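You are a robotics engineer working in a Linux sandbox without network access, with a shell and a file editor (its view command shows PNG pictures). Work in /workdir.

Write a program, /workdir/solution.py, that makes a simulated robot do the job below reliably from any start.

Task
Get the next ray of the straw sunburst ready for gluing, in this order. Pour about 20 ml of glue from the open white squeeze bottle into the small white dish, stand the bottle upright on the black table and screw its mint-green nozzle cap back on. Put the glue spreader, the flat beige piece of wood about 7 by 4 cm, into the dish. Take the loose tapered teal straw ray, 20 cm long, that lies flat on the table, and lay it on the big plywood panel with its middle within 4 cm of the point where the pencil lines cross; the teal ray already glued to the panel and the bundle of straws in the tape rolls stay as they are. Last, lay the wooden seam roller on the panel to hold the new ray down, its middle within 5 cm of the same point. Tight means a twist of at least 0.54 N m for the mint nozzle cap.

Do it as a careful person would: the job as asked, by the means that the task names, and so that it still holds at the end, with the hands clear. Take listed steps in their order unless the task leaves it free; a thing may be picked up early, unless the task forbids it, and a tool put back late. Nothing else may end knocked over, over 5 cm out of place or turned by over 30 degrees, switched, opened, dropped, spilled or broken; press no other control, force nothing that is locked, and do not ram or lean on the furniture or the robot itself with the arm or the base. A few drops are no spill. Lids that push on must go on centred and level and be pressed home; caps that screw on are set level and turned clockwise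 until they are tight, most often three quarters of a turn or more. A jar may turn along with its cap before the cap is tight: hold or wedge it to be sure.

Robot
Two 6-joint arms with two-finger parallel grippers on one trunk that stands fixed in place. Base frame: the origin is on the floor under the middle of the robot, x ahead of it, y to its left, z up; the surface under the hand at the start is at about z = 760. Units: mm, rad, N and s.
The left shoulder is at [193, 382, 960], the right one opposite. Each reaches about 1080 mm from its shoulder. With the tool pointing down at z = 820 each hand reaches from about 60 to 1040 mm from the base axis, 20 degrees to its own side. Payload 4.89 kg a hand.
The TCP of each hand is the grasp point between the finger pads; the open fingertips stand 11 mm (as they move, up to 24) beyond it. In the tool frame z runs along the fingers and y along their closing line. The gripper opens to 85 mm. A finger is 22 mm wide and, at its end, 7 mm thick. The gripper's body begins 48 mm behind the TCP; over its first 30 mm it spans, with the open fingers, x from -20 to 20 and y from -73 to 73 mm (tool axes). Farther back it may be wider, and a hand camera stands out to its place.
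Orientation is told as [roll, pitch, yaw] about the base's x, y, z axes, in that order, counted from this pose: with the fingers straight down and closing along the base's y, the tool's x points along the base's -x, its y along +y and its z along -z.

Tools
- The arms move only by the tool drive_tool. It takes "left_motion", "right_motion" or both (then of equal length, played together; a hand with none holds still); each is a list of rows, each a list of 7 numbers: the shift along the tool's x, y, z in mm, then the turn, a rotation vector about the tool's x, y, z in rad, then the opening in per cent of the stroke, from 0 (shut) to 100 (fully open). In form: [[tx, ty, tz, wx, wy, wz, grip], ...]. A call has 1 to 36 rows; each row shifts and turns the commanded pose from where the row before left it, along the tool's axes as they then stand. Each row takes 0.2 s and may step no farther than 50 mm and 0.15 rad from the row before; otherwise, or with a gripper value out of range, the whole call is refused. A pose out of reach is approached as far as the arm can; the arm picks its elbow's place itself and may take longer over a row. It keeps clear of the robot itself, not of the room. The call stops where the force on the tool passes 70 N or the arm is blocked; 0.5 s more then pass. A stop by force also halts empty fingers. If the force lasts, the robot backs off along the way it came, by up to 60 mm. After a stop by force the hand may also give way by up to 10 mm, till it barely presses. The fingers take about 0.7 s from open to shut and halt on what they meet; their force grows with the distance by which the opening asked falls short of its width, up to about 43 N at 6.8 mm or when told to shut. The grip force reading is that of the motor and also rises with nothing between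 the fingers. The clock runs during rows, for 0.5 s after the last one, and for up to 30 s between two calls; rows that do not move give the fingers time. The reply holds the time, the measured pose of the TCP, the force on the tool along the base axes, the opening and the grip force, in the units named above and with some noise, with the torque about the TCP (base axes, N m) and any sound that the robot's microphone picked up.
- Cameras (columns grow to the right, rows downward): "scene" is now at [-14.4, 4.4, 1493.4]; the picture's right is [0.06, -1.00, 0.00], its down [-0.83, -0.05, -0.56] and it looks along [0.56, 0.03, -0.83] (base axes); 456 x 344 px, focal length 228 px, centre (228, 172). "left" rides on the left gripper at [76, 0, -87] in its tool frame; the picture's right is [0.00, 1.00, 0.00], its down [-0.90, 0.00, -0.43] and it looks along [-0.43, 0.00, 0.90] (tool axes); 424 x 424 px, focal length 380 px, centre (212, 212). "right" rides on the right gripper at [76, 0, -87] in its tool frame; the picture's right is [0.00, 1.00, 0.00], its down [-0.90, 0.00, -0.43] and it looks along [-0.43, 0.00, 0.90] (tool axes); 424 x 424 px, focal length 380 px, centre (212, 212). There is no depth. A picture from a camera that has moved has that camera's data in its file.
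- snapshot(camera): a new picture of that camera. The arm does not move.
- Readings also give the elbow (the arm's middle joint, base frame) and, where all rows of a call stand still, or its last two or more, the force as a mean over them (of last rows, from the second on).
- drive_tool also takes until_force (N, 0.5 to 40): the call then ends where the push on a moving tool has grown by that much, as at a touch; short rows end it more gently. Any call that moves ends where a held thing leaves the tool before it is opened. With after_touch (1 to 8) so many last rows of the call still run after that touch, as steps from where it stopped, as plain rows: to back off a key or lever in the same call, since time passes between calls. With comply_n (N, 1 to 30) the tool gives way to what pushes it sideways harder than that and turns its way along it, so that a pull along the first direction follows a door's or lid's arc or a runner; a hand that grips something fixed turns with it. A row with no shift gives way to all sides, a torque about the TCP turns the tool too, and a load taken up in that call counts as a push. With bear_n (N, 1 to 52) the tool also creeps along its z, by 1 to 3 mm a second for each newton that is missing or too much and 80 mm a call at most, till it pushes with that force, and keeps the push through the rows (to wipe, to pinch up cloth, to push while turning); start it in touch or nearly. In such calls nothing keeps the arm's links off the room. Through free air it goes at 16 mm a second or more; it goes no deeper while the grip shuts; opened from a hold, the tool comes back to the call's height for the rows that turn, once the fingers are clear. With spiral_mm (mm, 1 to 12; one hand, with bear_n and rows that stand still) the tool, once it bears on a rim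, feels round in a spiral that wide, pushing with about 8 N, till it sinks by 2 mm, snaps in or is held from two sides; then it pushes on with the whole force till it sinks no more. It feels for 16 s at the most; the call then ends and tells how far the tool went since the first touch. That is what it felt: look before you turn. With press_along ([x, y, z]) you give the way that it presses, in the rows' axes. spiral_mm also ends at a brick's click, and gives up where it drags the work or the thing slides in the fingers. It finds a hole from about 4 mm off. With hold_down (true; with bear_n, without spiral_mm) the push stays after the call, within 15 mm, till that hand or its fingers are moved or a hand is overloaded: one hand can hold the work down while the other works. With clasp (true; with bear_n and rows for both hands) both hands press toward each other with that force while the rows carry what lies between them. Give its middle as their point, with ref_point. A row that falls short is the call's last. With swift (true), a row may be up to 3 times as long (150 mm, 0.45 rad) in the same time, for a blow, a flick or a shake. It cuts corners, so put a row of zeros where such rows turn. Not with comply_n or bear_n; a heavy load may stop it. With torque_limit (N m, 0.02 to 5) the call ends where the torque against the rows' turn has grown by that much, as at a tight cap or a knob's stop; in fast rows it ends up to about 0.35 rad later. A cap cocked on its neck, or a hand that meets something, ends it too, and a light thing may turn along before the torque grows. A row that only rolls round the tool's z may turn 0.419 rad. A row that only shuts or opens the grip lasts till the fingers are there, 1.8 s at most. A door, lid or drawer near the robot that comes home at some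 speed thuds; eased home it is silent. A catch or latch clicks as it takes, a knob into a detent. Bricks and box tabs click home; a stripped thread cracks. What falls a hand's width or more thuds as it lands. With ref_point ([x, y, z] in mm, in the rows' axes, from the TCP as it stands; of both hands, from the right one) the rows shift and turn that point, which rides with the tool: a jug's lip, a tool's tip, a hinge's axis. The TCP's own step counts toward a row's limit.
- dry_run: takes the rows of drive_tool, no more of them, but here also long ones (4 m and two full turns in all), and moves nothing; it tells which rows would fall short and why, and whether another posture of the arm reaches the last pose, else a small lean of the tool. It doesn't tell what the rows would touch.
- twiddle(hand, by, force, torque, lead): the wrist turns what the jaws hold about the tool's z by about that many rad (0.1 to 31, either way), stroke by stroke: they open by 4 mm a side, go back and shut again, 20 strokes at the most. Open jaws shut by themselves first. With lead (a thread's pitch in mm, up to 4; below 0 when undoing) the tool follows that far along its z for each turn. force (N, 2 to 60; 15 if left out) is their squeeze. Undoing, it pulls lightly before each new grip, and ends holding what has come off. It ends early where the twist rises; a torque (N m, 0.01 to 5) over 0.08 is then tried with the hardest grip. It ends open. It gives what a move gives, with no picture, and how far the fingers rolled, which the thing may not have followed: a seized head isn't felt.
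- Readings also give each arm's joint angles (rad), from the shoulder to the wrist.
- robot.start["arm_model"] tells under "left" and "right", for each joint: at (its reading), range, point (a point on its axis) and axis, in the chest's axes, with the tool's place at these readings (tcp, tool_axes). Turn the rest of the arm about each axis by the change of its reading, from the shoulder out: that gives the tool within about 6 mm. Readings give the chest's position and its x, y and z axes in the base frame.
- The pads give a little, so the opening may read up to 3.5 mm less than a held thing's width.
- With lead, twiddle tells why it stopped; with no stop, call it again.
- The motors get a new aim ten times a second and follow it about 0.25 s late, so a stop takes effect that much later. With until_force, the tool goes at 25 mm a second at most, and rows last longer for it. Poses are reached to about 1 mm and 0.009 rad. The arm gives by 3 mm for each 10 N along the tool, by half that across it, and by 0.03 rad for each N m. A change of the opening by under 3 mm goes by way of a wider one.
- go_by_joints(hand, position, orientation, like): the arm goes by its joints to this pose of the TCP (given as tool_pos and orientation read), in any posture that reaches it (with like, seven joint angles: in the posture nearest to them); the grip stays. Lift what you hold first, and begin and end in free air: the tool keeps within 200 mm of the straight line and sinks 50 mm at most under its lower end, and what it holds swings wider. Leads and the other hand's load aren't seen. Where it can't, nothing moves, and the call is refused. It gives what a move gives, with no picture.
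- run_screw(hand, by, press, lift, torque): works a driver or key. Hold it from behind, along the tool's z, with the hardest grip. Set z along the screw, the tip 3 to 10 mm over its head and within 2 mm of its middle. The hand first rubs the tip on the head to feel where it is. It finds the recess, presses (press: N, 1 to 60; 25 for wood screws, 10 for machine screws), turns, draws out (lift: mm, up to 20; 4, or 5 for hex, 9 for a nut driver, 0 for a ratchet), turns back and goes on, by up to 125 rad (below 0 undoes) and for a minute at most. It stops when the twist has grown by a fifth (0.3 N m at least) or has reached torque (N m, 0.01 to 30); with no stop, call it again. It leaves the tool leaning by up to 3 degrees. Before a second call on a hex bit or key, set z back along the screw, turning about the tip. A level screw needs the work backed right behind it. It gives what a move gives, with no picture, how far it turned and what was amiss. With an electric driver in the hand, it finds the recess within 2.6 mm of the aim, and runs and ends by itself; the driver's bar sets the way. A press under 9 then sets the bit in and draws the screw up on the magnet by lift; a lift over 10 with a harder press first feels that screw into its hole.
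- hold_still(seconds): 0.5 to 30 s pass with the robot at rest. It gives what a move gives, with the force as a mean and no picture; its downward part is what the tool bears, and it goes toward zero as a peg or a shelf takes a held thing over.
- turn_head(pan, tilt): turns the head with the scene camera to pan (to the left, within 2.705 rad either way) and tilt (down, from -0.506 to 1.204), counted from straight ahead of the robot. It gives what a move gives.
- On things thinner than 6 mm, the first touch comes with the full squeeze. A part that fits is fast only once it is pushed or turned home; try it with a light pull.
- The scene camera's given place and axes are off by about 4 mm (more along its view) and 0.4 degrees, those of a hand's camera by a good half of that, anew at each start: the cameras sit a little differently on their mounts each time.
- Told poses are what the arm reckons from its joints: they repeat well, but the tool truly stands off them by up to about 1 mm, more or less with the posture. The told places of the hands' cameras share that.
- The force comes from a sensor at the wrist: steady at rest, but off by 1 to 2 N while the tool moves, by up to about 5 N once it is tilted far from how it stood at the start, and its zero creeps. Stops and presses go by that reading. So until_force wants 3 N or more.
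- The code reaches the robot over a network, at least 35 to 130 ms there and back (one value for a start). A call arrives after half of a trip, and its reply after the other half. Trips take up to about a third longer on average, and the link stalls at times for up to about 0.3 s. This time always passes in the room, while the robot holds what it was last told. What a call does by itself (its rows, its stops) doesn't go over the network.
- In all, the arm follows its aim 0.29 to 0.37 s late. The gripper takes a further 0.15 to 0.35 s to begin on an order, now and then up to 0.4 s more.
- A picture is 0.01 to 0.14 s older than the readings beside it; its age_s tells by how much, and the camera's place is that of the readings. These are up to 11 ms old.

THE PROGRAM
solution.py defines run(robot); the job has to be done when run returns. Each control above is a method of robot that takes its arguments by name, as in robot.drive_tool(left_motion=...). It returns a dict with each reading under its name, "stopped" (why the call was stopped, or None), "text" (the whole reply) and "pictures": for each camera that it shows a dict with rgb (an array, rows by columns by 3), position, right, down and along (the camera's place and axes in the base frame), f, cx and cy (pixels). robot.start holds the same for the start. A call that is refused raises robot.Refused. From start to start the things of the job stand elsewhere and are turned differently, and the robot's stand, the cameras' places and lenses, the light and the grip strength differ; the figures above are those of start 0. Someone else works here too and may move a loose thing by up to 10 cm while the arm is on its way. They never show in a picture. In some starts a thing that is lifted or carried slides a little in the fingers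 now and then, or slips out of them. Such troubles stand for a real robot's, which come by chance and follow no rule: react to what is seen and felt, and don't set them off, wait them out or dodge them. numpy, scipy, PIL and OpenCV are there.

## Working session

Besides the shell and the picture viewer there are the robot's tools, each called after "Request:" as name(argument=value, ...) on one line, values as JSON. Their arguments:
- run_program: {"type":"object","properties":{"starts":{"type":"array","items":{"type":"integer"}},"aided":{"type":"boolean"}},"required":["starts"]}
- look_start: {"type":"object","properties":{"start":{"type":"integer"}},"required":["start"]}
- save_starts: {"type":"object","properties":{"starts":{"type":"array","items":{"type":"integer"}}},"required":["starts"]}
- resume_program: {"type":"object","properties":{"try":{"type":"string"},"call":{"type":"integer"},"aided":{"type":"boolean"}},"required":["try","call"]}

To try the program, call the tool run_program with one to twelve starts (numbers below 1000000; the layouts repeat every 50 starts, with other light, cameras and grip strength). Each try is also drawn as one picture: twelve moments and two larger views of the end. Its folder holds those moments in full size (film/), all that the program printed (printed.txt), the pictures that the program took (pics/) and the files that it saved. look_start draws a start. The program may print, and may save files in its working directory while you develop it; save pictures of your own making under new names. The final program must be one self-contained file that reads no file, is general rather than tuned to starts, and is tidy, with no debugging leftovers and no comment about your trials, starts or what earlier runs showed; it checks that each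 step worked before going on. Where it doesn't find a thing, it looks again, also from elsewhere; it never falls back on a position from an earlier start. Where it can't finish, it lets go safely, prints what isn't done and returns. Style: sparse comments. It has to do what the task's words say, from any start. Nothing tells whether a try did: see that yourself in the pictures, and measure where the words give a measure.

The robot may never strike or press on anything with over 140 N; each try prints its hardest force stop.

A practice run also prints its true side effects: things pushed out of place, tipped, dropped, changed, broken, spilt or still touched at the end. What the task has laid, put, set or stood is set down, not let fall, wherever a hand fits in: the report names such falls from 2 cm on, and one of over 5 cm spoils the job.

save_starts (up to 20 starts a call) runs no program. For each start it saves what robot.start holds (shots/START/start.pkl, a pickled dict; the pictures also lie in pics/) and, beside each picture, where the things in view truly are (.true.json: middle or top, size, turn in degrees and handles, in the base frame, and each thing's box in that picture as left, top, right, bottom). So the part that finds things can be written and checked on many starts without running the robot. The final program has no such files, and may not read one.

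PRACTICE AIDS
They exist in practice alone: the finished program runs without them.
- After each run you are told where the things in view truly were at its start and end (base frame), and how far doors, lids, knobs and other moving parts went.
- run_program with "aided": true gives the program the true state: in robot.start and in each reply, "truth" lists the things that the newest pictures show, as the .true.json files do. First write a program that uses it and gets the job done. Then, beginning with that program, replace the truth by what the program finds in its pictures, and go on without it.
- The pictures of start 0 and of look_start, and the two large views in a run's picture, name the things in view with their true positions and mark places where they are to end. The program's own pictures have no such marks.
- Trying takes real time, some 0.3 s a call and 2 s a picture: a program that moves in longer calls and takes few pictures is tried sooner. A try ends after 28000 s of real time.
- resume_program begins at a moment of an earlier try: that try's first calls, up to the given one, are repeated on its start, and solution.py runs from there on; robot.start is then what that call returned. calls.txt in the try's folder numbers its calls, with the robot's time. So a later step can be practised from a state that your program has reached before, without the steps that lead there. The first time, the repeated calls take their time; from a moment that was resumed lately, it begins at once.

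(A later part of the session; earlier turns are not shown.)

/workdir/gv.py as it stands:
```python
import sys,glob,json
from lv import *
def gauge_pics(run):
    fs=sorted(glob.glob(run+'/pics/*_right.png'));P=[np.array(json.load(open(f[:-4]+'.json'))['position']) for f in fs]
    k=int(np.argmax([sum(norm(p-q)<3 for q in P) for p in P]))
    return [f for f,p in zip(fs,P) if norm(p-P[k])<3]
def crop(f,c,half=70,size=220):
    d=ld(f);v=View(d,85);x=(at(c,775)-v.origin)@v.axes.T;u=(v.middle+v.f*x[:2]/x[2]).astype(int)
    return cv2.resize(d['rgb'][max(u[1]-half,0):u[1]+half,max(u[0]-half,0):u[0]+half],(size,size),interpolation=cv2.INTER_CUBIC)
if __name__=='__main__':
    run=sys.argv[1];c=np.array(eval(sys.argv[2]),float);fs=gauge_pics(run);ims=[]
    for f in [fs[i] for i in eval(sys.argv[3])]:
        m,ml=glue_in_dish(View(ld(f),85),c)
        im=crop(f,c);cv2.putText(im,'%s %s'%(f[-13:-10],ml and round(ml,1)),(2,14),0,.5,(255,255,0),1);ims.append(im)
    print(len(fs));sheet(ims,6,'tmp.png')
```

```bash
cd /workdir; cat src/a_geom.py src/b_see.py; cat dev.py
```

```text
"""Pour glue, cap the bottle, put the spreader in the dish, lay the straw ray and the roller."""
import contextlib
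import functools
import itertools

import cv2
import numpy as np
from scipy import ndimage
from scipy.optimize import least_squares
from scipy.spatial.transform import Rotation

# Sizes in mm. Profiles are (height, radius).
TABLE = 760.0
PANEL_TOP = TABLE + 9
BOTTLE = np.array([(0, 28), (10, 31.5), (20, 34), (35, 35.5), (45, 35), (55, 33), (70, 29.5),
                   (90, 25.3), (110, 21.7), (128, 18.5), (132, 17.3), (146, 17.3)])
BOTTLE_HEIGHT, NECK_RADIUS = BOTTLE[-1]
DISH_HEIGHT, DISH_RADIUS, DISH_FOOT, DISH_FLARE = 26.5, 46.1, 30.75, 0.5
CAP_RADIUS = 21.0

UP = np.array([0.0, 0.0, 1.0])
FINGERS_DOWN = np.diag([-1.0, 1.0, -1.0])
CAMERA_AT = np.array([76.0, 0.0, -87.0])
STROKE = 85.0
JOINT_LOW = np.array([-2.967, -1.658, 0.035, -1.152, -2.967, -3.054])
JOINT_HIGH = np.array([2.967, 1.955, 2.862, 4.765, 2.6, 3.054])  # past 2.6, wide-open fingers meet the wrist
deg = np.radians
norm = np.linalg.norm


class Trouble(Exception):
    """A step did not work."""


def at(xy, z):
    return np.array([xy[0], xy[1], z], float)


def heading(angle):
    return np.array([np.cos(angle), np.sin(angle), 0.0])


def bearing(v):
    return np.arctan2(v[1], v[0])


def wrap(angle):
    return (angle + np.pi) % (2 * np.pi) - np.pi


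def turn(axis, angle):
    c, s = np.cos(angle), np.sin(angle)
    return np.array({'x': [[1, 0, 0], [0, c, -s], [0, s, c]],
                     'y': [[c, 0, s], [0, 1, 0], [-s, 0, c]],
                     'z': [[c, -s, 0], [s, c, 0], [0, 0, 1]]}[axis])


def tool(yaw, lean=0.0, roll=0.0):
    """Fingers down, then leaning toward the heading yaw; the camera is on the rear side."""
    return turn('z', yaw) @ turn('x', roll) @ turn('y', -lean) @ FINGERS_DOWN


def fingertip(opening):
    """How far the fingertips stand beyond the TCP."""
    return 57.15 * np.sqrt(1 - (opening / 114.3 - 0.103) ** 2) - 32.85


def tip_depth(R, opening):
    """How far the lowest corner of the fingers lies under the TCP."""
    return 11 * abs(R[2, 0]) + (opening / 2 + 7) * abs(R[2, 1]) - fingertip(opening) * R[2, 2]


def shoulder(hand):
    return np.array([60.0, 420.0 if hand == 'left' else -420.0, 960.0])


def posture(hand, p, R):
    """Joint angles and the wrist's and elbow's places for a tool pose, or None."""
    s = -1 if hand == 'left' else 1
    base, z = shoulder(hand), R[:, 2]
    wrist = p - 242 * z
    reach = norm((wrist - base)[:2])
    if reach < 140:
        return None
    pan = bearing(wrist - base) - np.arcsin(s * 134 / reach)
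    ahead, across = heading(pan), heading(pan + np.pi / 2)
    link = np.cross(z, across)
    sine = norm(link)
    link /= sine
    knuckle = wrist - 100 * link - s * 134 * across
    u, v = (knuckle - base) @ ahead, (knuckle - base)[2]
    cosine = (u * u + v * v - 425 ** 2 - 392 ** 2) / (2 * 425 * 392)
    if abs(cosine) > 1:
        return None
    bend = np.arccos(cosine)
    lift = np.arctan2(u, v) - np.arctan2(392 * np.sin(bend), 425 + 392 * cosine)
    pitch = (lift + bend - np.arctan2(-link[2], link @ ahead) + 1.335) % (2 * np.pi) - 1.335
    q = np.array([s * pan, lift, bend, pitch, np.arctan2(sine, s * z @ across),
                  np.arctan2(s * np.cross(-link, R[:, 0]) @ z, -link @ R[:, 0])])
    elbow = base + 425 * (np.sin(lift) * ahead + np.cos(lift) * UP)
    return q, [wrist - 100 * link, knuckle, (2 * knuckle + elbow) / 3]


def pose_at(hand, q):
    s = -1 if hand == 'left' else 1
    ahead, across = heading(s * q[0]), heading(s * q[0] + np.pi / 2)
    pitch = q[1] + q[2] - q[3]
    link = np.cos(pitch) * ahead - np.sin(pitch) * UP
    z = np.cos(q[4]) * s * across + np.sin(q[4]) * np.cross(across, link)
    x = -link * np.cos(q[5]) + s * np.sin(q[5]) * np.cross(z, -link)
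    arm = sum(length * (np.sin(a) * ahead + np.cos(a) * UP) for length, a in ((425, q[1]), (392, q[1] + q[2])))
    return shoulder(hand) + arm + s * 134 * across + 100 * link + 242 * z, np.c_[x, np.cross(z, x), z]


def margin(hand, *poses):
    """Least room to a joint limit or a straight wrist over the poses; below 0 is out of reach."""
    room = np.inf
    for p, R in poses:
        found = posture(hand, p, R)
        if found is None:
            return -1.0
        q = found[0]
        room = min(room, (q - JOINT_LOW).min(), (JOINT_HIGH - q).min(), q[4] - 0.1)
    return room


class View:
    """A hand camera's picture, sorted into colours against the black table."""

    def __init__(self, picture, opening):
        self.origin = np.array(picture['position'], float)
        self.axes = np.array([picture[k] for k in ('right', 'down', 'along')], float)
        self.f, self.middle = picture['f'], np.array([picture['cx'], picture['cy']])
        self.rgb = np.asarray(picture['rgb'], np.float32)
        self.grey = self.rgb.mean(2)
        self.seen = self.past_fingers(self.grey.shape, opening)
        r, g, b = np.moveaxis(cv2.GaussianBlur(self.rgb, (0, 0), 0.8), 2, 0)
        value, least = np.maximum(np.maximum(r, g), b), np.minimum(np.minimum(r, g), b)
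        split = cv2.threshold(value[self.seen].astype(np.uint8), 0, 1, cv2.THRESH_OTSU)[0]
        table = np.percentile(value[self.seen & (value <= split)], 60)
        bright = value > min(1.5 * table + 75, 190)
        self.masks = {
            'thing': (value > 1.8 * table + 25) | (value - least > 0.4 * table + 14) | (g > 1.35 * r + 5),
            'white': bright & (r < 1.25 * b) & (g < 1.12 * r) & (b < 1.2 * r),
            'mint': (g > 1.05 * r + 6) & (b > 1.03 * r) & (g > 0.97 * b) & (g > table + 20),
            'teal': (b > 1.2 * r + 7) & (b > 0.97 * g) & ((b > table + 10) | (g > 1.5 * r + 8)),
            'beige': bright & (r > 0.98 * b) & (r < 1.75 * b) & (r > 0.97 * g),
            'wood': (r > 1.3 * b + 12) & (r > 1.08 * g) & (r < 1.9 * g) & (r > table + 18),
        }
        self.masks['wood'] |= ndimage.binary_closing(self.masks['wood'], iterations=4) & self.masks['thing']
        tint = (b + 20) / (r + 20)
        tint /= np.median(tint[self.seen & (value > split)])
        self.masks.update({'teal or beige': self.masks['teal'] | self.masks['beige'],
                           'bluer': tint > 1.16, 'yellower': tint < 0.87})

    def past_fingers(self, shape, opening):
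        seen = np.ones(shape, np.uint8)
        half, tip = opening / 2, fingertip(opening)
        outline = [(half - 1, tip + 1), (half + 9, tip + 1), (half + 32, -48), (half - 2, -48)]
        axes = np.array([[0, 1, 0], [-0.903, 0, -0.43], [-0.43, 0, 0.903]])
        for side in (-1, 1):
            d = (np.array([(x, side * y, z) for x in (-12, 12) for y, z in outline]) - CAMERA_AT) @ axes.T
            corners = self.middle + self.f * d[:, :2] / d[:, 2:]
            cv2.fillConvexPoly(seen, cv2.convexHull(corners.astype(np.int32)), 0)
        return seen > 0

    def sample(self, image, points, outside=0.0):
        d = (points - self.origin) @ self.axes.T
        uv = (self.middle - 0.5 + self.f * d[..., :2] / np.maximum(d[..., 2:], 1)).astype(np.float32)
        return cv2.remap(image.astype(np.float32), uv[..., 0], uv[..., 1], cv2.INTER_LINEAR,
                         borderValue=outside)

    def surely(self, colour, points):
        return self.sample(self.masks[colour] & self.seen, points)

    def maybe(self, colour, points):
        return self.sample(self.masks[colour] | ~self.seen, points, 1.0)

    def aim(self):
        """Where the picture's middle meets the table."""
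        return (self.origin + self.axes[2] * (TABLE - self.origin[2]) / self.axes[2, 2])[:2]


class Mosaic:
    """Several views taken together, for a flat thing too big for one."""

    def __init__(self, views):
        self.views = views

    def surely(self, colour, points):
        return np.max([view.surely(colour, points) for view in self.views], axis=0)

    def maybe(self, colour, points):
        return np.min([view.maybe(colour, points) for view in self.views], axis=0)


def plane(centre, half, step):
    """A function that gives a square grid of points at any height."""
    offsets = np.arange(-int(half / step), int(half / step) + 1) * step
    x, y = np.meshgrid(centre[0] + offsets, centre[1] + offsets, indexing='ij')
    return lambda z: np.dstack([x, y, np.full_like(x, z)])


def box(u0, u1, half, taper=0.0, aside=0.0):
    return lambda u, v: np.maximum(np.maximum(u0 - u, u - u1), abs(v - aside) - half + taper * u)


def disc(radius):
    return lambda u, v: np.hypot(u, v) - radius


class Shape:
    """Outlines as signed distances: the colour is wanted inside each and not in a band round it."""

    def __init__(self, colour, height, parts, size, period, enough, step=3.0, band=(3, 9), foil=None, strict=1):
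        self.colour, self.z, self.parts, self.size = colour, TABLE + height, parts, size
        self.period, self.enough, self.step, self.band = period, enough, step, band
        self.foil, self.strict = foil or colour, strict

    def kernels(self, step, angle):
        grid = plane((0, 0), self.size + self.band[1], step)(0)
        distances = [part(grid @ heading(angle), grid @ heading(angle + np.pi / 2)) for part in self.parts]
        nearest = np.min(distances, axis=0)
        for d in distances:
            inner = np.clip(0.5 - d / step, 0, 1)
            outer = np.clip(0.5 + np.minimum(nearest - self.band[0], self.band[1] - d) / step, 0, 1)
            yield [(k / k.sum()).astype(np.float32) for k in (inner, outer)]

    def scores(self, view, grid, step, angles):
        inside, outside = view.surely(self.colour, grid(self.z)), self.strict * view.maybe(self.foil, grid(self.z))
        for angle in angles:
            yield np.min([cv2.filter2D(inside, -1, inner) - cv2.filter2D(outside, -1, outer)
                          for inner, outer in self.kernels(step, angle)], axis=0)

    def best(self, view, centre, half, step, angles):
        edge = int((self.size + self.band[1]) / step)
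        grid = plane(centre, half + edge * step, step)
        found = (-np.inf, None, None)
        for angle, score in zip(angles, self.scores(view, grid, step, angles)):
            score = ndimage.gaussian_filter(score, 0.7)[edge:-edge, edge:-edge]
            if score.max() > found[0]:
                i, j = np.add(np.unravel_index(score.argmax(), score.shape), edge)
                found = (score.max(), grid(0)[i, j, :2], angle)
        return found

    def match(self, view, near=None, within=420, facing=None):
        """(score, middle, heading) of the best match."""
        near = view.aim() if near is None else near
        pitch = 1.6 * self.step / self.size
        angles = np.arange(0, self.period, pitch) if self.period else [0.0]
        if facing is not None:
            angles = facing + np.arange(-0.35, 0.35, pitch)
        _, xy, angle = self.best(view, near, within, self.step, angles)
        angles = angle + pitch * np.linspace(-1, 1, 9) if self.period else [0.0]
        return self.best(view, xy, 3 * self.step, self.step / 3, angles)


class Mouth(Shape):
    """The bottle's mouth: a thin white ring round a darker hole."""

    def scores(self, view, grid, step, angles):
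        points, score = grid(self.z), 0
        white = view.grey * (view.seen & ~view.masks['mint'] & ~view.masks['wood'])
        for angle in np.linspace(0, 2 * np.pi, 20, endpoint=False):
            ring = view.sample(white, points + 16.1 * heading(angle))
            for radius, weight in ((12.5, 0.7), (20, 0.3)):
                beside = view.sample(view.grey, points + radius * heading(angle))
                score = score + weight * np.clip(4 * (ring - beside) / (ring + 40), -1, 1)
        yield score / 20


RAY_OUTLINE = [box(-100, 100, 2.6, 0.02)]
# The wheel's two sides count by themselves, which tells the roller from other tools' handles.
ROLLER_OUTLINE = [box(-72, 35, 12), box(49, 80, 19), box(51, 78, 3.5, aside=15.5), box(51, 78, 3.5, aside=-15.5)]
SHAPES = {
    'bottle': Mouth('white', BOTTLE_HEIGHT, None, 1, 0, 0.58, 1.5),
    'dish': Shape('white', 24, [disc(DISH_RADIUS)], 47, 0, 0.72, 2.0),
    'cap': Shape('mint', 15, [disc(CAP_RADIUS)], 22, 0, 0.72, 2.0),
    'spreader': Shape('beige', 3, [box(-34, 34, 16)], 38, np.pi, 0.78),
    'roller': Shape('wood', 14, ROLLER_OUTLINE, 82, 2 * np.pi, 0.62, 4.0, (5, 11)),
    'ray': Shape('teal', 0, RAY_OUTLINE, 101, 2 * np.pi, 0.5, foil='teal or beige', strict=2),
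}
PANEL_OUTLINE = box(-201, 201, 125)
PANEL = Shape('beige', 9, [PANEL_OUTLINE], 237, np.pi, 0.5, 7.0, (5, 25))
LAID_RAY = Shape('bluer', 9, RAY_OUTLINE, 101, 2 * np.pi, 0.4)
LAID_ROLLER = Shape('yellower', 23, ROLLER_OUTLINE, 82, 2 * np.pi, 0.4, 4.0, (7, 13))


def distance_to(outline, middle, angle, points):
    offset = points[..., :2] - middle
    return outline(offset @ heading(angle)[:2], offset @ heading(angle + np.pi / 2)[:2])


def pencil_cross(view, middle, angle):
    """Where the two pencilled diagonals meet, near the panel's middle; None if they don't show."""
    along, aside = np.arange(-110, 110, 1.0), np.arange(-30, 30, 0.5)
    normals, offsets = [], []
    for diagonal in (angle + np.arctan2(125, 201), angle - np.arctan2(125, 201)):
        lines = []
        for a in diagonal + deg(np.arange(-4, 4.1, 0.5)):
            points = at(middle, PANEL_TOP) + along[:, None, None] * heading(a) \
                + aside[:, None] * heading(a + np.pi / 2)
            ridge = ndimage.gaussian_filter1d(view.sample(view.grey, points), 2, axis=1, order=2)
            ridge = np.clip(ridge, -0.4, 0.4) * (view.sample(view.seen, points) > 0.99)
            profile = ridge.mean(0)[8:-8]
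            lines.append((profile.max(), aside[8 + profile.argmax()], a))
        strength, offset, a = max(lines)
        if strength < 0.08:
            return None
        normals.append(heading(a + np.pi / 2)[:2])
        offsets.append(offset)
    return middle + np.linalg.solve(normals, offsets)


def spokes(middle, radii, heights, angles):
    """Points on a surface of revolution, one row for each angle."""
    return np.dstack([middle[0] + np.outer(np.cos(angles), radii), middle[1] + np.outer(np.sin(angles), radii),
                      np.broadcast_to(heights, (len(angles), len(radii)))])


def fit_rim(view, near, facing, radius_play):
    """The dish's middle from the arc of its rim toward a heading, and the share of that arc that shows."""
    angles, circle = facing + deg(np.arange(-99, 100, 3)), np.append(near, DISH_RADIUS)
    for play in (9, 2.5):
        points = spokes(circle, circle[2] + np.arange(-play, play, 0.1), TABLE + DISH_HEIGHT, angles)
        fall = -ndimage.gaussian_filter1d(view.sample(view.grey, points), 4, axis=1, order=1)
        edge = points[np.arange(len(angles)), fall.argmax(1), :2]
        fit = least_squares(lambda c: norm(edge - c[:2], axis=1) - c[2], circle, loss='cauchy', f_scale=0.5,
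                            bounds=np.array([-1, 1])[:, None] * (np.inf, np.inf, radius_play) + (0, 0, DISH_RADIUS))
        circle = fit.x
    return circle[:2], np.mean((abs(fit.fun) < 0.8) & (fall.max(1) > 0.8))


def held_spreader(view, top, angle):
    """The middle of the spreader in the fingers, from its ends and the sides of its near half."""
    tint = np.log((view.rgb[..., 0] + 12) / (view.rgb[..., 2] + 12))

    def off_centre(line, direction, half):
        out = half + np.arange(-9, 9, 0.1)
        edges = [ndimage.gaussian_filter1d(view.sample(tint, line[:, None] + out[:, None] * way).mean(0), 5, order=1)
                 for way in (direction, -direction)]
        first, second = (out[edge.argmin()] for edge in edges)
        return direction * (first - second) / 2 if abs(first + second - 2 * half) < 5 else 0

    along, aside, spread = heading(angle), heading(angle + np.pi / 2), np.linspace(-6, 6, 13)[:, None]
    return (top + off_centre(top + spread * aside, along, 34) + off_centre(top + (spread - 24) * along, aside, 16))[:2]


def glue_in_dish(view, near):
    """The dish's middle and its content in ml, from the glue's edge on the far wall; None where unseen."""
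    far = bearing(near - view.origin[:2])
    middle, share = fit_rim(view, near, far, 0.01)
    if share < 0.45:
        return None, None
    heights = np.arange(7, 23, 0.1)
    radii = DISH_FOOT + DISH_FLARE * heights
    wall = view.sample(np.log1p(view.grey), spokes(middle, radii, TABLE + heights, far + deg(np.arange(-42, 54))))
    fall = -ndimage.gaussian_filter1d(wall.reshape(8, 12, -1).mean(1), 4, axis=1, order=1)
    # The topmost clear edge counts; a lower one is the border of the wall's shadow on the glue.
    least = np.maximum(0.35 * fall.max(1, keepdims=True), max(0.35 * np.median(fall.max(1)), 0.004))
    edges = (fall == ndimage.maximum_filter1d(fall, 9, axis=1)) & (fall > least)
    if edges.any(1).sum() < 3:
        return middle, None
    radius = np.median((edges * radii).max(1)[edges.any(1)])
    return middle, np.pi * (radius ** 3 - DISH_FOOT ** 3) / (3000 * DISH_FLARE)


class Space:
    """Where tall things may stand: bulky columns that no picture has shown to be bare table."""
    STEP = 15.0

    def __init__(self):
        self.corner = np.array([350, -550, TABLE + 35])
        self.points = self.corner + self.STEP * np.moveaxis(np.indices((56, 112, 16)), 0, -1)
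        self.free = np.zeros(self.points.shape[:3], bool)
        self.sighted = np.zeros_like(self.free)
        self.clearance = None

    def carve(self, view):
        # Small dark patches may be the inside of a hollow thing.
        patches = ndimage.label(view.seen & ~ndimage.binary_dilation(view.masks['thing'], iterations=3))[0]
        areas = np.bincount(patches.ravel()) * ((view.origin[2] - TABLE) / view.f) ** 2
        points = self.points.reshape(len(self.points), -1, 3)
        self.free |= view.sample((patches > 0) & (areas[patches] > 15000), points).reshape(self.free.shape) > 0.5
        self.sighted |= view.sample(view.seen, points).reshape(self.free.shape) > 0.5

    def update(self, panel, known):
        hull = ~self.free & self.sighted[..., :1] & (distance_to(PANEL_OUTLINE, *panel, self.points) > 15)
        away = np.min([norm(self.points[..., :2] - xy, axis=-1) for xy in known], axis=0, initial=np.inf)
        solid = np.logical_and.accumulate(hull & (away > 65), axis=2)
        solid = ndimage.binary_opening(solid, (norm(plane((0, 0), 2, 1)(0), axis=2) < 2.3)[..., None])
        # What is tall may overhang its foot.
        tall = np.broadcast_to(solid[..., 6:7], solid.shape)
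        tall = ndimage.binary_dilation(tall, np.ones((3, 3, 1)), iterations=4, mask=hull & self.sighted & (away > 25))
        solid |= np.logical_or.accumulate(tall[..., ::-1], axis=2)[..., ::-1]
        self.clearance = ndimage.distance_transform_edt(~solid) * self.STEP

    def crowding(self, hand, p, R, load, posts):
        """How deep the arm and its load (balls in the tool frame) come into tall things and posts."""
        found = posture(hand, p, R)
        if found is None:
            return np.inf
        balls = [(p + R @ offset, radius) for offset, radius in HAND_BALLS + list(load)]
        points, radii = map(np.array, zip(*balls, *((point, 55) for point in found[1])))
        cells = (points - self.corner) / self.STEP
        room = ndimage.map_coordinates(self.clearance, cells.T, order=1, mode='nearest')
        room += self.STEP * np.maximum(cells[:, 2] - self.free.shape[2], 0)
        for xy, radius, height in posts:
            beside, above = norm(points[:, :2] - xy, axis=1) - radius, points[:, 2] - TABLE - height
            room = np.minimum(room, np.hypot(np.maximum(beside, 0), np.maximum(above, 0)))
        return np.maximum(radii + 15 - room, 0).sum()


HAND_BALLS = [((0, 0, 0), 25), ((0, 42, -55), 25), ((0, -42, -55), 25), (CAMERA_AT, 30),
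              ((-45, 0, -100), 28), ((0, 0, -120), 42), ((0, 0, -180), 42), ((0, 0, -242), 50)]


_NAMES={'bottle':'white glue bottle','dish':'white glue dish','cap':'mint nozzle cap','spreader':'veneer glue spreader','roller':'wooden seam roller','ray':'cut teal ray'}
np.set_printoptions(suppress=True,precision=2,linewidth=200)
_call=Link.call
def _logged(self,control,**a):
    r=_call(self,control,**a);self.n=getattr(self,'n',0)+1
    if r.get('stopped') and 'as much as was asked' not in r['stopped']: print('   [%d] STOP %s'%(self.n,r['stopped'][:150]))
    if 'short' in r.get('text','') or 'blocked' in r.get('text',''): print('   [%d] SHORT %s'%(self.n,r['text'][max(r['text'].find('short')-60,0):][:220].replace('\n',' ')))
    for k in r:
        if ('sound' in k or 'heard' in k) and r[k]: print('   [%d] %s %s'%(self.n,k,r[k]))
    if 'truth' in r:
        seen=self.__dict__.setdefault('T',{})
        for t in r['truth']:
            for k,n in _NAMES.items():
                if t['name']==n:
                    c=np.array(t['centre'])
                    if k in seen and norm(c-seen[k]['centre'])>2.5: print('   [%d] truth %s'%(self.n,k),c,t.get('yaw'),t.get('tilt'),'off',*[(self.readings[h+'_tool_pos']-c).round() for h in('left','right') if norm(self.readings[h+'_tool_pos']-c)<450])
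                    seen[k]=t
    return r
Link.call=_logged
_match=Shape.match
def _m(self,view,*a):
    r=_match(self,view,*a)
    if a: print('   match',*[k for k,s in SHAPES.items() if s is self],'%.2f'%r[0],r[1],'%.0f'%np.degrees(r[2]))
    return r
Shape.match=_m
def _trace(cls,name):
    f=getattr(cls,name)
    def g(self,*a,**k):
        r=f(self,*a,**k);l=self.link
        print('  [%d t%.0f] %s.%s'%(l.n,l.readings['time'],getattr(self,'name',''),name),[x for x in a if isinstance(x,(str,int,float))],'->',r,*((self.pose()[0],self.opening()) if cls is Hand else ()))
        return r
    setattr(cls,name,g)
for _n in('grip','feel'):_trace(Hand,_n)
def _f(o): return '('+' '.join(map(_f,o))+')' if isinstance(o,tuple) else getattr(o,'name',None) or '%.3g'%o
_cheap=cheapest
def cheapest(options,cost,what,*a):
    o=_cheap(options,cost,what,*a);print('   plan',what,_f(o),'cost %.0f'%cost(o));return o


_upd=Space.update
def _u(self,*a):
    _upd(self,*a);solid=self.clearance==0;h=(solid*np.arange(1,17)).max(2)[::-1,::-1]
    im=cv2.applyColorMap((h*14).astype(np.uint8),cv2.COLORMAP_TURBO);im[h==0]=0
    self.k=getattr(self,'k',0)+1;cv2.imwrite('map%d.png'%self.k,im.repeat(5,0).repeat(5,1))
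Space.update=_u

_gd=glue_in_dish
def glue_in_dish(v,n):
    r=_gd(v,n);print(r[1] and round(float(r[1]),1),end=' ');return r
_fr=fit_rim
def fit_rim(v,n,a,pl):
    r=_fr(v,n,a,pl)
    if pl>1 or r[1]<.5: print('   rim',r[0],'%.2f'%r[1])
    return r
_hs=held_spreader
def held_spreader(*a):
    r=_hs(*a);print('   held',r,a[1]);return r
_trace(Hand,'twist');_trace(Hand,'reaches')
_w=Link.wait
def _wait(self,s):
    r=_w(self,s);print('   wait',s,'tq',r['left_torque'][2],'t %.0f'%r['time']);return r
Link.wait=_wait
_run=run
def run(robot):
    import io,sys
    out=io.StringIO()
    try:
        with contextlib.redirect_stdout(out): _run(robot)
    finally:
        open('log.txt','w').write(out.getvalue())
        print('\n'.join(l[:170] for l in out.getvalue().splitlines() if any(k in l for k in ('Trouble','done','left the','force on'))))
```

```bash
cd /workdir; ls runs | tail -12; ls runs/029_start212 runs/029_start212/pics | head -80; cat runs/029_start212/log.txt | cut -c1-200 | head -90; cat pl.py; cat pl2.py
```

```text
027_start162
027_start72
027_start81
028_start0
029_start212
029_start52
029_start60
029_start74
029_start84
029_start88
029_start91
029_start96
runs/029_start212:
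calls.txt
film
film.png
log.txt
map1.png
map2.png
map3.png
map4.png
pics
printed.txt
solution.py

runs/029_start212/pics:
000_left.json
000_left.png
000_right.json
000_right.png
000_scene.json
000_scene.png
002_right.json
002_right.png
004_right.json
004_right.png
007_left.json
007_left.png
010_left.json
010_left.png
012_left.json
012_left.png
015_left.json
015_left.png
030_left.json
030_left.png
032_left.json
032_left.png
037_left.json
037_left.png
056_left.json
056_left.png
058_left.json
058_left.png
062_left.json
062_left.png
080_left.json
080_left.png
082_left.json
082_left.png
093_left.json
093_left.png
095_left.json
095_left.png
   match 0.92 [654.33 254.67] 45
  [16 t58] right.feel [] -> False [378.9 -15.7 771.7] 0.0
  [17 t59] right.feel [] -> True [388.9 -16.5 771. ] 0.0
   match dish 0.96 [660.66 632.43] 0
   match bottle 0.98 [564.16 807.26] 0
  [26 t73] left.reaches [] -> True [ 526.3  778.5 1089.8] 85.3
   plan reach the bottle 1.44 cost 75
   match bottle 0.98 [568.16 802.76] 0
  [30 t84] left.grip [0] -> 70.5 [566.2 803.3 801. ] 70.5
   [32] STOP stopped in row 36 (left hand): the arm was blocked (arm near the other arm); the commanded pose is now the measured one
   [32] SHORT  arm can: row 36 (row 36: the arm would meet the other arm; short by 17.0 mm and 0.017 rad) right joints allow a turn about the tool's z of: [1.396, -2.793] chest position: [-0.4, 0.5, 9
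Trouble: the right hand did not get through: stopped in row 36 (left hand): the arm was blocked (arm near the other arm); the commanded pose is now the measured one.
   plan carry it (-0.002 -180 0) cost 378
  [34 t101] left.feel [] -> True [566.6 802.1 801.4] 69.9
  [35 t102] left.grip [85.0] -> 85.3 [566.5 802.2 801.4] 85.3
  [39 t112] right.grip [85.0] -> 85.3 [ 525.9  361.9 1101.5] 85.3
   match dish 0.96 [660.66 632.43] 0
   match bottle 0.98 [566.66 805.76] 0
  [45 t124] left.reaches [] -> True [ 528.1  773.2 1089.4] 85.3
   plan reach the bottle 1.44 cost 72
   match bottle 0.98 [570.16 800.76] 0
  [49 t135] left.grip [0] -> 69.9 [567.5 801.1 801.8] 69.9
   [51] SHORT  arm can: row 35 (row 35: the arm would meet the other arm; short by 22.0 mm and 0.017 rad) right joints allow a turn about the tool's z of: [0.0, -2.269] chest position: [-0.0, -0.2, 95
   [52] SHORT he arm can: row 1 (row 1: the arm would meet the other arm; short by 28.0 mm and 0.017 rad) right joints allow a turn about the tool's z of: [0.0, -2.269] chest position: [-0.0, -0.2, 95
Trouble: the right hand did not get through: out of reach.
   plan carry it (0.000237 180 70) cost 400
   [53] SHORT he arm can: row 1 (row 1: the arm would meet the other arm; short by 18.0 mm and 0.0 rad) right_tool_pos: [509.7, 374.7, 1096.8] right_orientation: [-0.007, -0.332, 1.082] right_wrist_fo
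   [54] SHORT he arm can: row 1 (row 1: the arm would meet the other arm; short by 4.0 mm and 0.0 rad) right_tool_pos: [509.7, 374.7, 1096.8] right_orientation: [-0.007, -0.332, 1.082] right_wrist_for
  [54 t146] left.feel [] -> False [568.5 800.6 832. ] 69.9
  [55 t148] left.grip [85.0] -> 85.3 [568.5 800.6 832. ] 85.3
   [56] SHORT he arm can: row 1 (row 1: the arm would meet the other arm; short by 11.0 mm and 0.0 rad) right_tool_pos: [509.6, 374.6, 1096.9] right_orientation: [-0.007, -0.332, 1.082] right_wrist_fo
  [59 t156] right.grip [85.0] -> 85.3 [ 509.6  374.7 1096.9] 85.3
   match dish 0.96 [660.66 632.43] 0
   match bottle 0.98 [568.66 804.26] 0
  [65 t168] left.reaches [] -> True [ 529.9  771.9 1090.1] 85.3
   plan reach the bottle 0.123 cost 60
Trouble: the left hand did not get through: out of reach.
  [67 t176] left.grip [85.0] -> 85.6 [527.1 798.5 954.5] 85.6
  [71 t188] right.grip [85.0] -> 85.3 [ 346.5 -479.2 1139.6] 85.3
   match dish 0.96 [660.66 632.43] 0
   match bottle 0.98 [568.66 804.76] 0
  [76 t192] left.reaches [] -> True [ 529.3  774.8 1089.6] 85.3
   plan reach the bottle 0.124 cost 61
Trouble: the left hand did not get through: out of reach.
  [78 t200] left.grip [85.0] -> 85.6 [526.2 799.2 954.9] 85.6
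  [82 t212] right.grip [85.0] -> 85.3 [ 346.5 -479.3 1139.6] 85.3
Not done: pour the glue and stand the bottle; screw the cap on; put the spreader in the dish; lay the ray; lay the roller on the ray.
from lv import *
import glob,types
run='runs/029_start60';sp=Space()
fs=sorted(glob.glob(run+'/pics/*.png'));fs=[f for f in fs if 'scene' not in f and '/000' not in f]
from gv import gauge_pics
g=set(gauge_pics(run))
for f in fs:
    d=ld(f)
    if f not in g and d['position'][2]>1040 and int(f.split('/')[-1][:3])<275: sp.carve(View(d,85))
b=Bench.__new__(Bench);b.space=sp;b.panel=(np.array([649,249.]),deg(45))
b.places={'bottle':(np.array([453,307.]),0),'dish':(np.array([704,655.]),0)};b.map_tall_things()
h=(sp.clearance==0).sum(2)
print('   ',' '.join('%4d'%(-550+15*j) for j in range(26,42)))
for i in range(24,38): print(350+15*i,' '.join('%4d'%(15*h[i,j]+20 if h[i,j] else 0) for j in range(26,42)))
H=types.SimpleNamespace(name='left');P=PINCHES['roller']
for flip in (0,np.pi):
  for lean in deg([0,12,24,36,-12]):
    o=[]
    for xy,a in((np.array([734.67,54]),deg(226)),(np.array([655,241.]),deg(53)),(np.array([655,241.]),deg(233))):
        p,R=P.pose(xy,a,flip,lean,0);poses=[(p,R),(p+45*UP,R),(p-120*R[:,2],R)]
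        o+=['%.2f/%.0f'%(margin('left',*poses),b.crowding(H,poses))]
    print(round(flip),round(np.degrees(lean)),o)
from lv import *
import glob,types
v=View(ld('runs/029_start96/pics/219_left.png'),32);d=ld('runs/029_start96/pics/219_left.png')
tint=np.log((v.rgb[...,0]+12)/(v.rgb[...,2]+12));angle=bearing(d['along']*(1,1,0));top=np.array([804.78,615.46,805.2])
along,aside,spread=heading(angle),heading(angle+np.pi/2),np.linspace(-6,6,13)[:,None]
for line,direction,half in((top+spread*aside,along,34),(top+(spread-24)*along,aside,16)):
    out=half+np.arange(-9,9,.1)
    print([out[ndimage.gaussian_filter1d(v.sample(tint,line[:,None]+out[:,None]*w).mean(0),5,order=1).argmin()] for w in(direction,-direction)])
for run,last in(('runs/023_start112',33),('runs/027_start162',33),('runs/029_start212',33),('runs/029_start212',80)):
    sp=Space()
    for f in sorted(glob.glob(run+'/pics/*.png')):
        if 'scene' in f or not 0<int(f.split('/')[-1][:3])<last: continue
        d=ld(f)
        if d['position'][2]>1000: sp.carve(View(d,85))
    b=Bench.__new__(Bench);b.space=sp;b.panel=(np.array([649,249.]),deg(45));xy=np.array([567,805.])
    b.places={'bottle':(xy,0),'dish':(np.array([659,629.]),0),'cap':(np.array([460,470.]),0)};b.map_tall_things()
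    H=types.SimpleNamespace(name='left')
    print(run,last,' '.join('%.2f:%.2f/%.0f'%(w,margin('left',*side_way(xy,w)),b.crowding(H,side_way(xy,w),but=['bottle'])) for w in side_ways(xy,1)[:4]+side_ways(xy,-1)[:6]))
```

View /workdir/runs/029_start212/film.png

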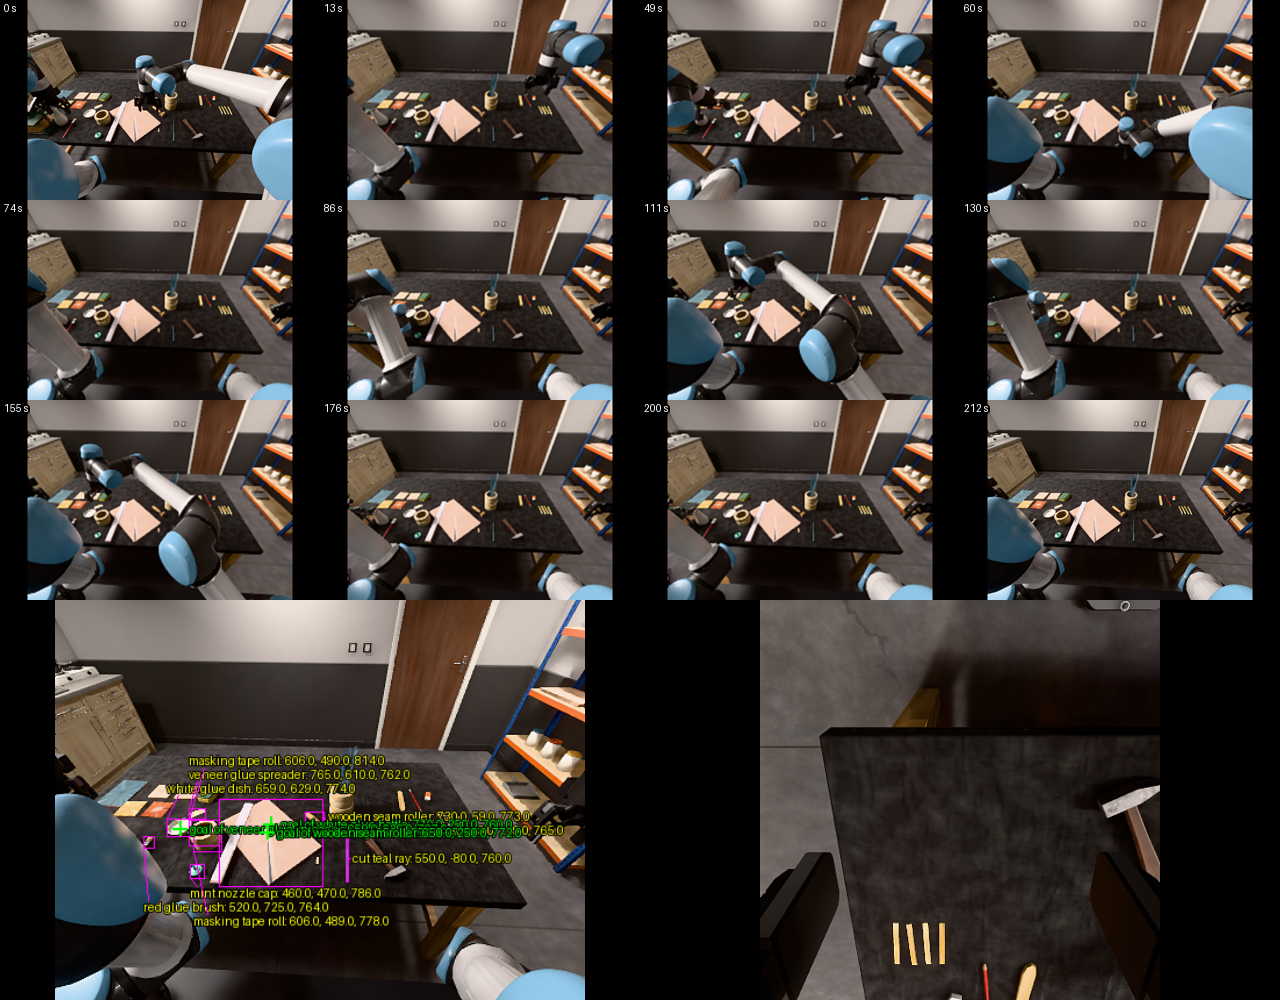

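```bash
cd /workdir; python3 -c "
from PIL import Image
fs=['010','012','030','032','037','080']
im=Image.new('RGB',(424*3,848))
for i,f in enumerate(fs): im.paste(Image.open('runs/029_start212/pics/%s_left.png'%f),(424*(i%3),424*(i//3)))
im.save('tmp.png')"; python3 pl2.py
```

```text
[np.float64(39.199999999999946), np.float64(34.39999999999996)]
[np.float64(15.29999999999997), np.float64(15.49999999999997)]
runs/023_start112 33 0.13:0.54/287 0.04:0.48/320 -0.05:0.43/351 -0.14:0.40/405 1.17:0.14/36 1.26:0.22/37 1.35:0.29/36 1.43:0.28/29 1.52:0.19/22 1.61:0.12/36
runs/027_start162 33 0.13:0.54/297 0.04:0.48/336 -0.05:0.43/373 -0.14:0.40/436 1.17:0.14/36 1.26:0.22/37 1.35:0.29/36 1.43:0.28/29 1.52:0.19/22 1.61:0.12/32
runs/029_start212 33 0.13:0.54/111 0.04:0.48/144 -0.05:0.43/183 -0.14:0.40/240 1.17:0.14/14 1.26:0.22/23 1.35:0.29/26 1.43:0.28/24 1.52:0.19/16 1.61:0.12/39
runs/029_start212 80 0.13:0.54/6 0.04:0.48/27 -0.05:0.43/47 -0.14:0.40/74 1.17:0.14/3 1.26:0.22/11 1.35:0.29/15 1.43:0.28/12 1.52:0.19/5 1.61:0.12/28
```

View /workdir/tmp.png

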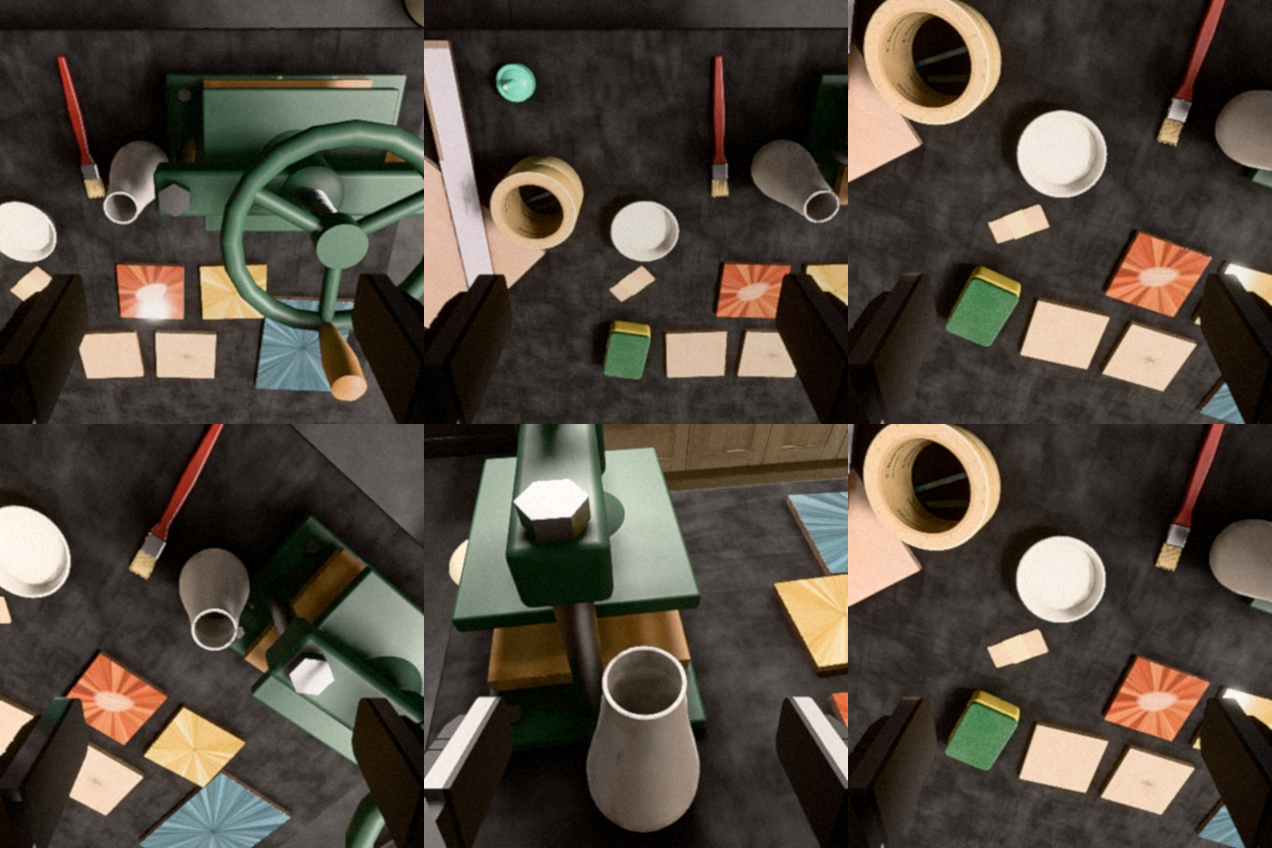

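```bash
cd /workdir; grep -l "left the tool\|slid in" runs/*/log.txt runs/*/printed.txt 2>/dev/null; for f in runs/029_start84 runs/029_start88; do grep -n -B4 -A14 "left the tool" $f/log.txt | cut -c1-220; done
```

```text
runs/029_start84/log.txt
runs/029_start88/log.txt
runs/012_start4/printed.txt
runs/021_start21/printed.txt
runs/022_start75/printed.txt
runs/029_start84/printed.txt
runs/029_start88/printed.txt
63-   plan move the spreader (left (3.14 0 0) 2) cost 0
64-   match spreader 0.97 [815. 535.] 174
65-  [196 t323] left.feel [] -> True [814.8 535.5 780.9] 48.0
66-  [198 t326] left.grip [0] -> 31.6 [814.7 535.3 784.3] 31.6
67:   [199] STOP stopped in row 4 (left hand): the held thing left the tool; the commanded pose is now the measured one
68:Trouble: the left hand did not get through: stopped in row 4 (left hand): the held thing left the tool; the commanded pose is now the measured one.
69-  [200 t329] left.grip [16.0] -> 16.0 [814.5 535.4 825.2] 16.0
70-  [204 t337] right.grip [85.0] -> 84.8 [ 350.9 -481.4 1137.7] 84.8
71-   match dish 0.98 [720.79 553.68] 0
72-   match spreader 0.97 [813. 528.] 172
73-   plan move the spreader (left (3.14 0 0) 2) cost 0
74-   match spreader 0.96 [813. 527.] 174
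75-  [212 t350] left.feel [] -> True [813.  527.1 780.8] 48.4
76-  [214 t352] left.grip [0] -> 0.0 [813.  527.2 783.5] 0.0
77-  [215 t354] left.grip [48] -> 48.4 [812.9 526.5 783.7] 48.4
78-   match spreader 0.98 [829. 602.] 172
79-   plan move the spreader (left (0 0 0) 0) cost 8
80-   match spreader 0.96 [827. 595.] 172
81-  [223 t368] left.feel [] -> True [827.3 595.  780.8] 48.4
82-  [225 t370] left.grip [0] -> 31.6 [827.4 594.9 783.2] 31.6
78-   match roller 0.85 [973.73 148.79] 92
79-  [237 t431] left.feel [] -> True [971.6 147.6 789.2] 42.0
80-  [239 t433] left.grip [0] -> 24.8 [971.6 147.6 789.6] 24.8
81-   plan carry it (-0.659 0 0) cost 0
82:   [241] STOP stopped in row 1 (left hand): the held thing left the tool; the commanded pose is now the measured one
83:Trouble: the left hand did not get through: stopped in row 1 (left hand): the held thing left the tool; the commanded pose is now the measured one.
84-  [242 t437] left.grip [16.0] -> 16.1 [971.7 147.4 831.3] 16.1
85-  [246 t447] right.grip [85.0] -> 84.8 [ 348.4 -478.7 1137.8] 84.8
86-   match roller 0.93 [977.73 142.12] 93
87-   plan move the roller (left (0 -0.419 -0.122) 0) cost 56
88-   match roller 0.89 [976.4  146.12] 93
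89-  [252 t462] left.feel [] -> True [974.6 144.8 789.2] 42.4
90-  [254 t465] left.grip [0] -> 25.2 [975.6 144.5 789.9] 25.2
91-   plan carry it (-0.68 0 0) cost 0
92-  [257 t473] left.feel [] -> True [708.8 246.4 798.9] 25.2
93-  [258 t474] left.grip [38] -> 37.9 [707.8 246.2 798.9] 37.9
94-   match 0.92 [709.34 238.77] 57
95-All done.
```

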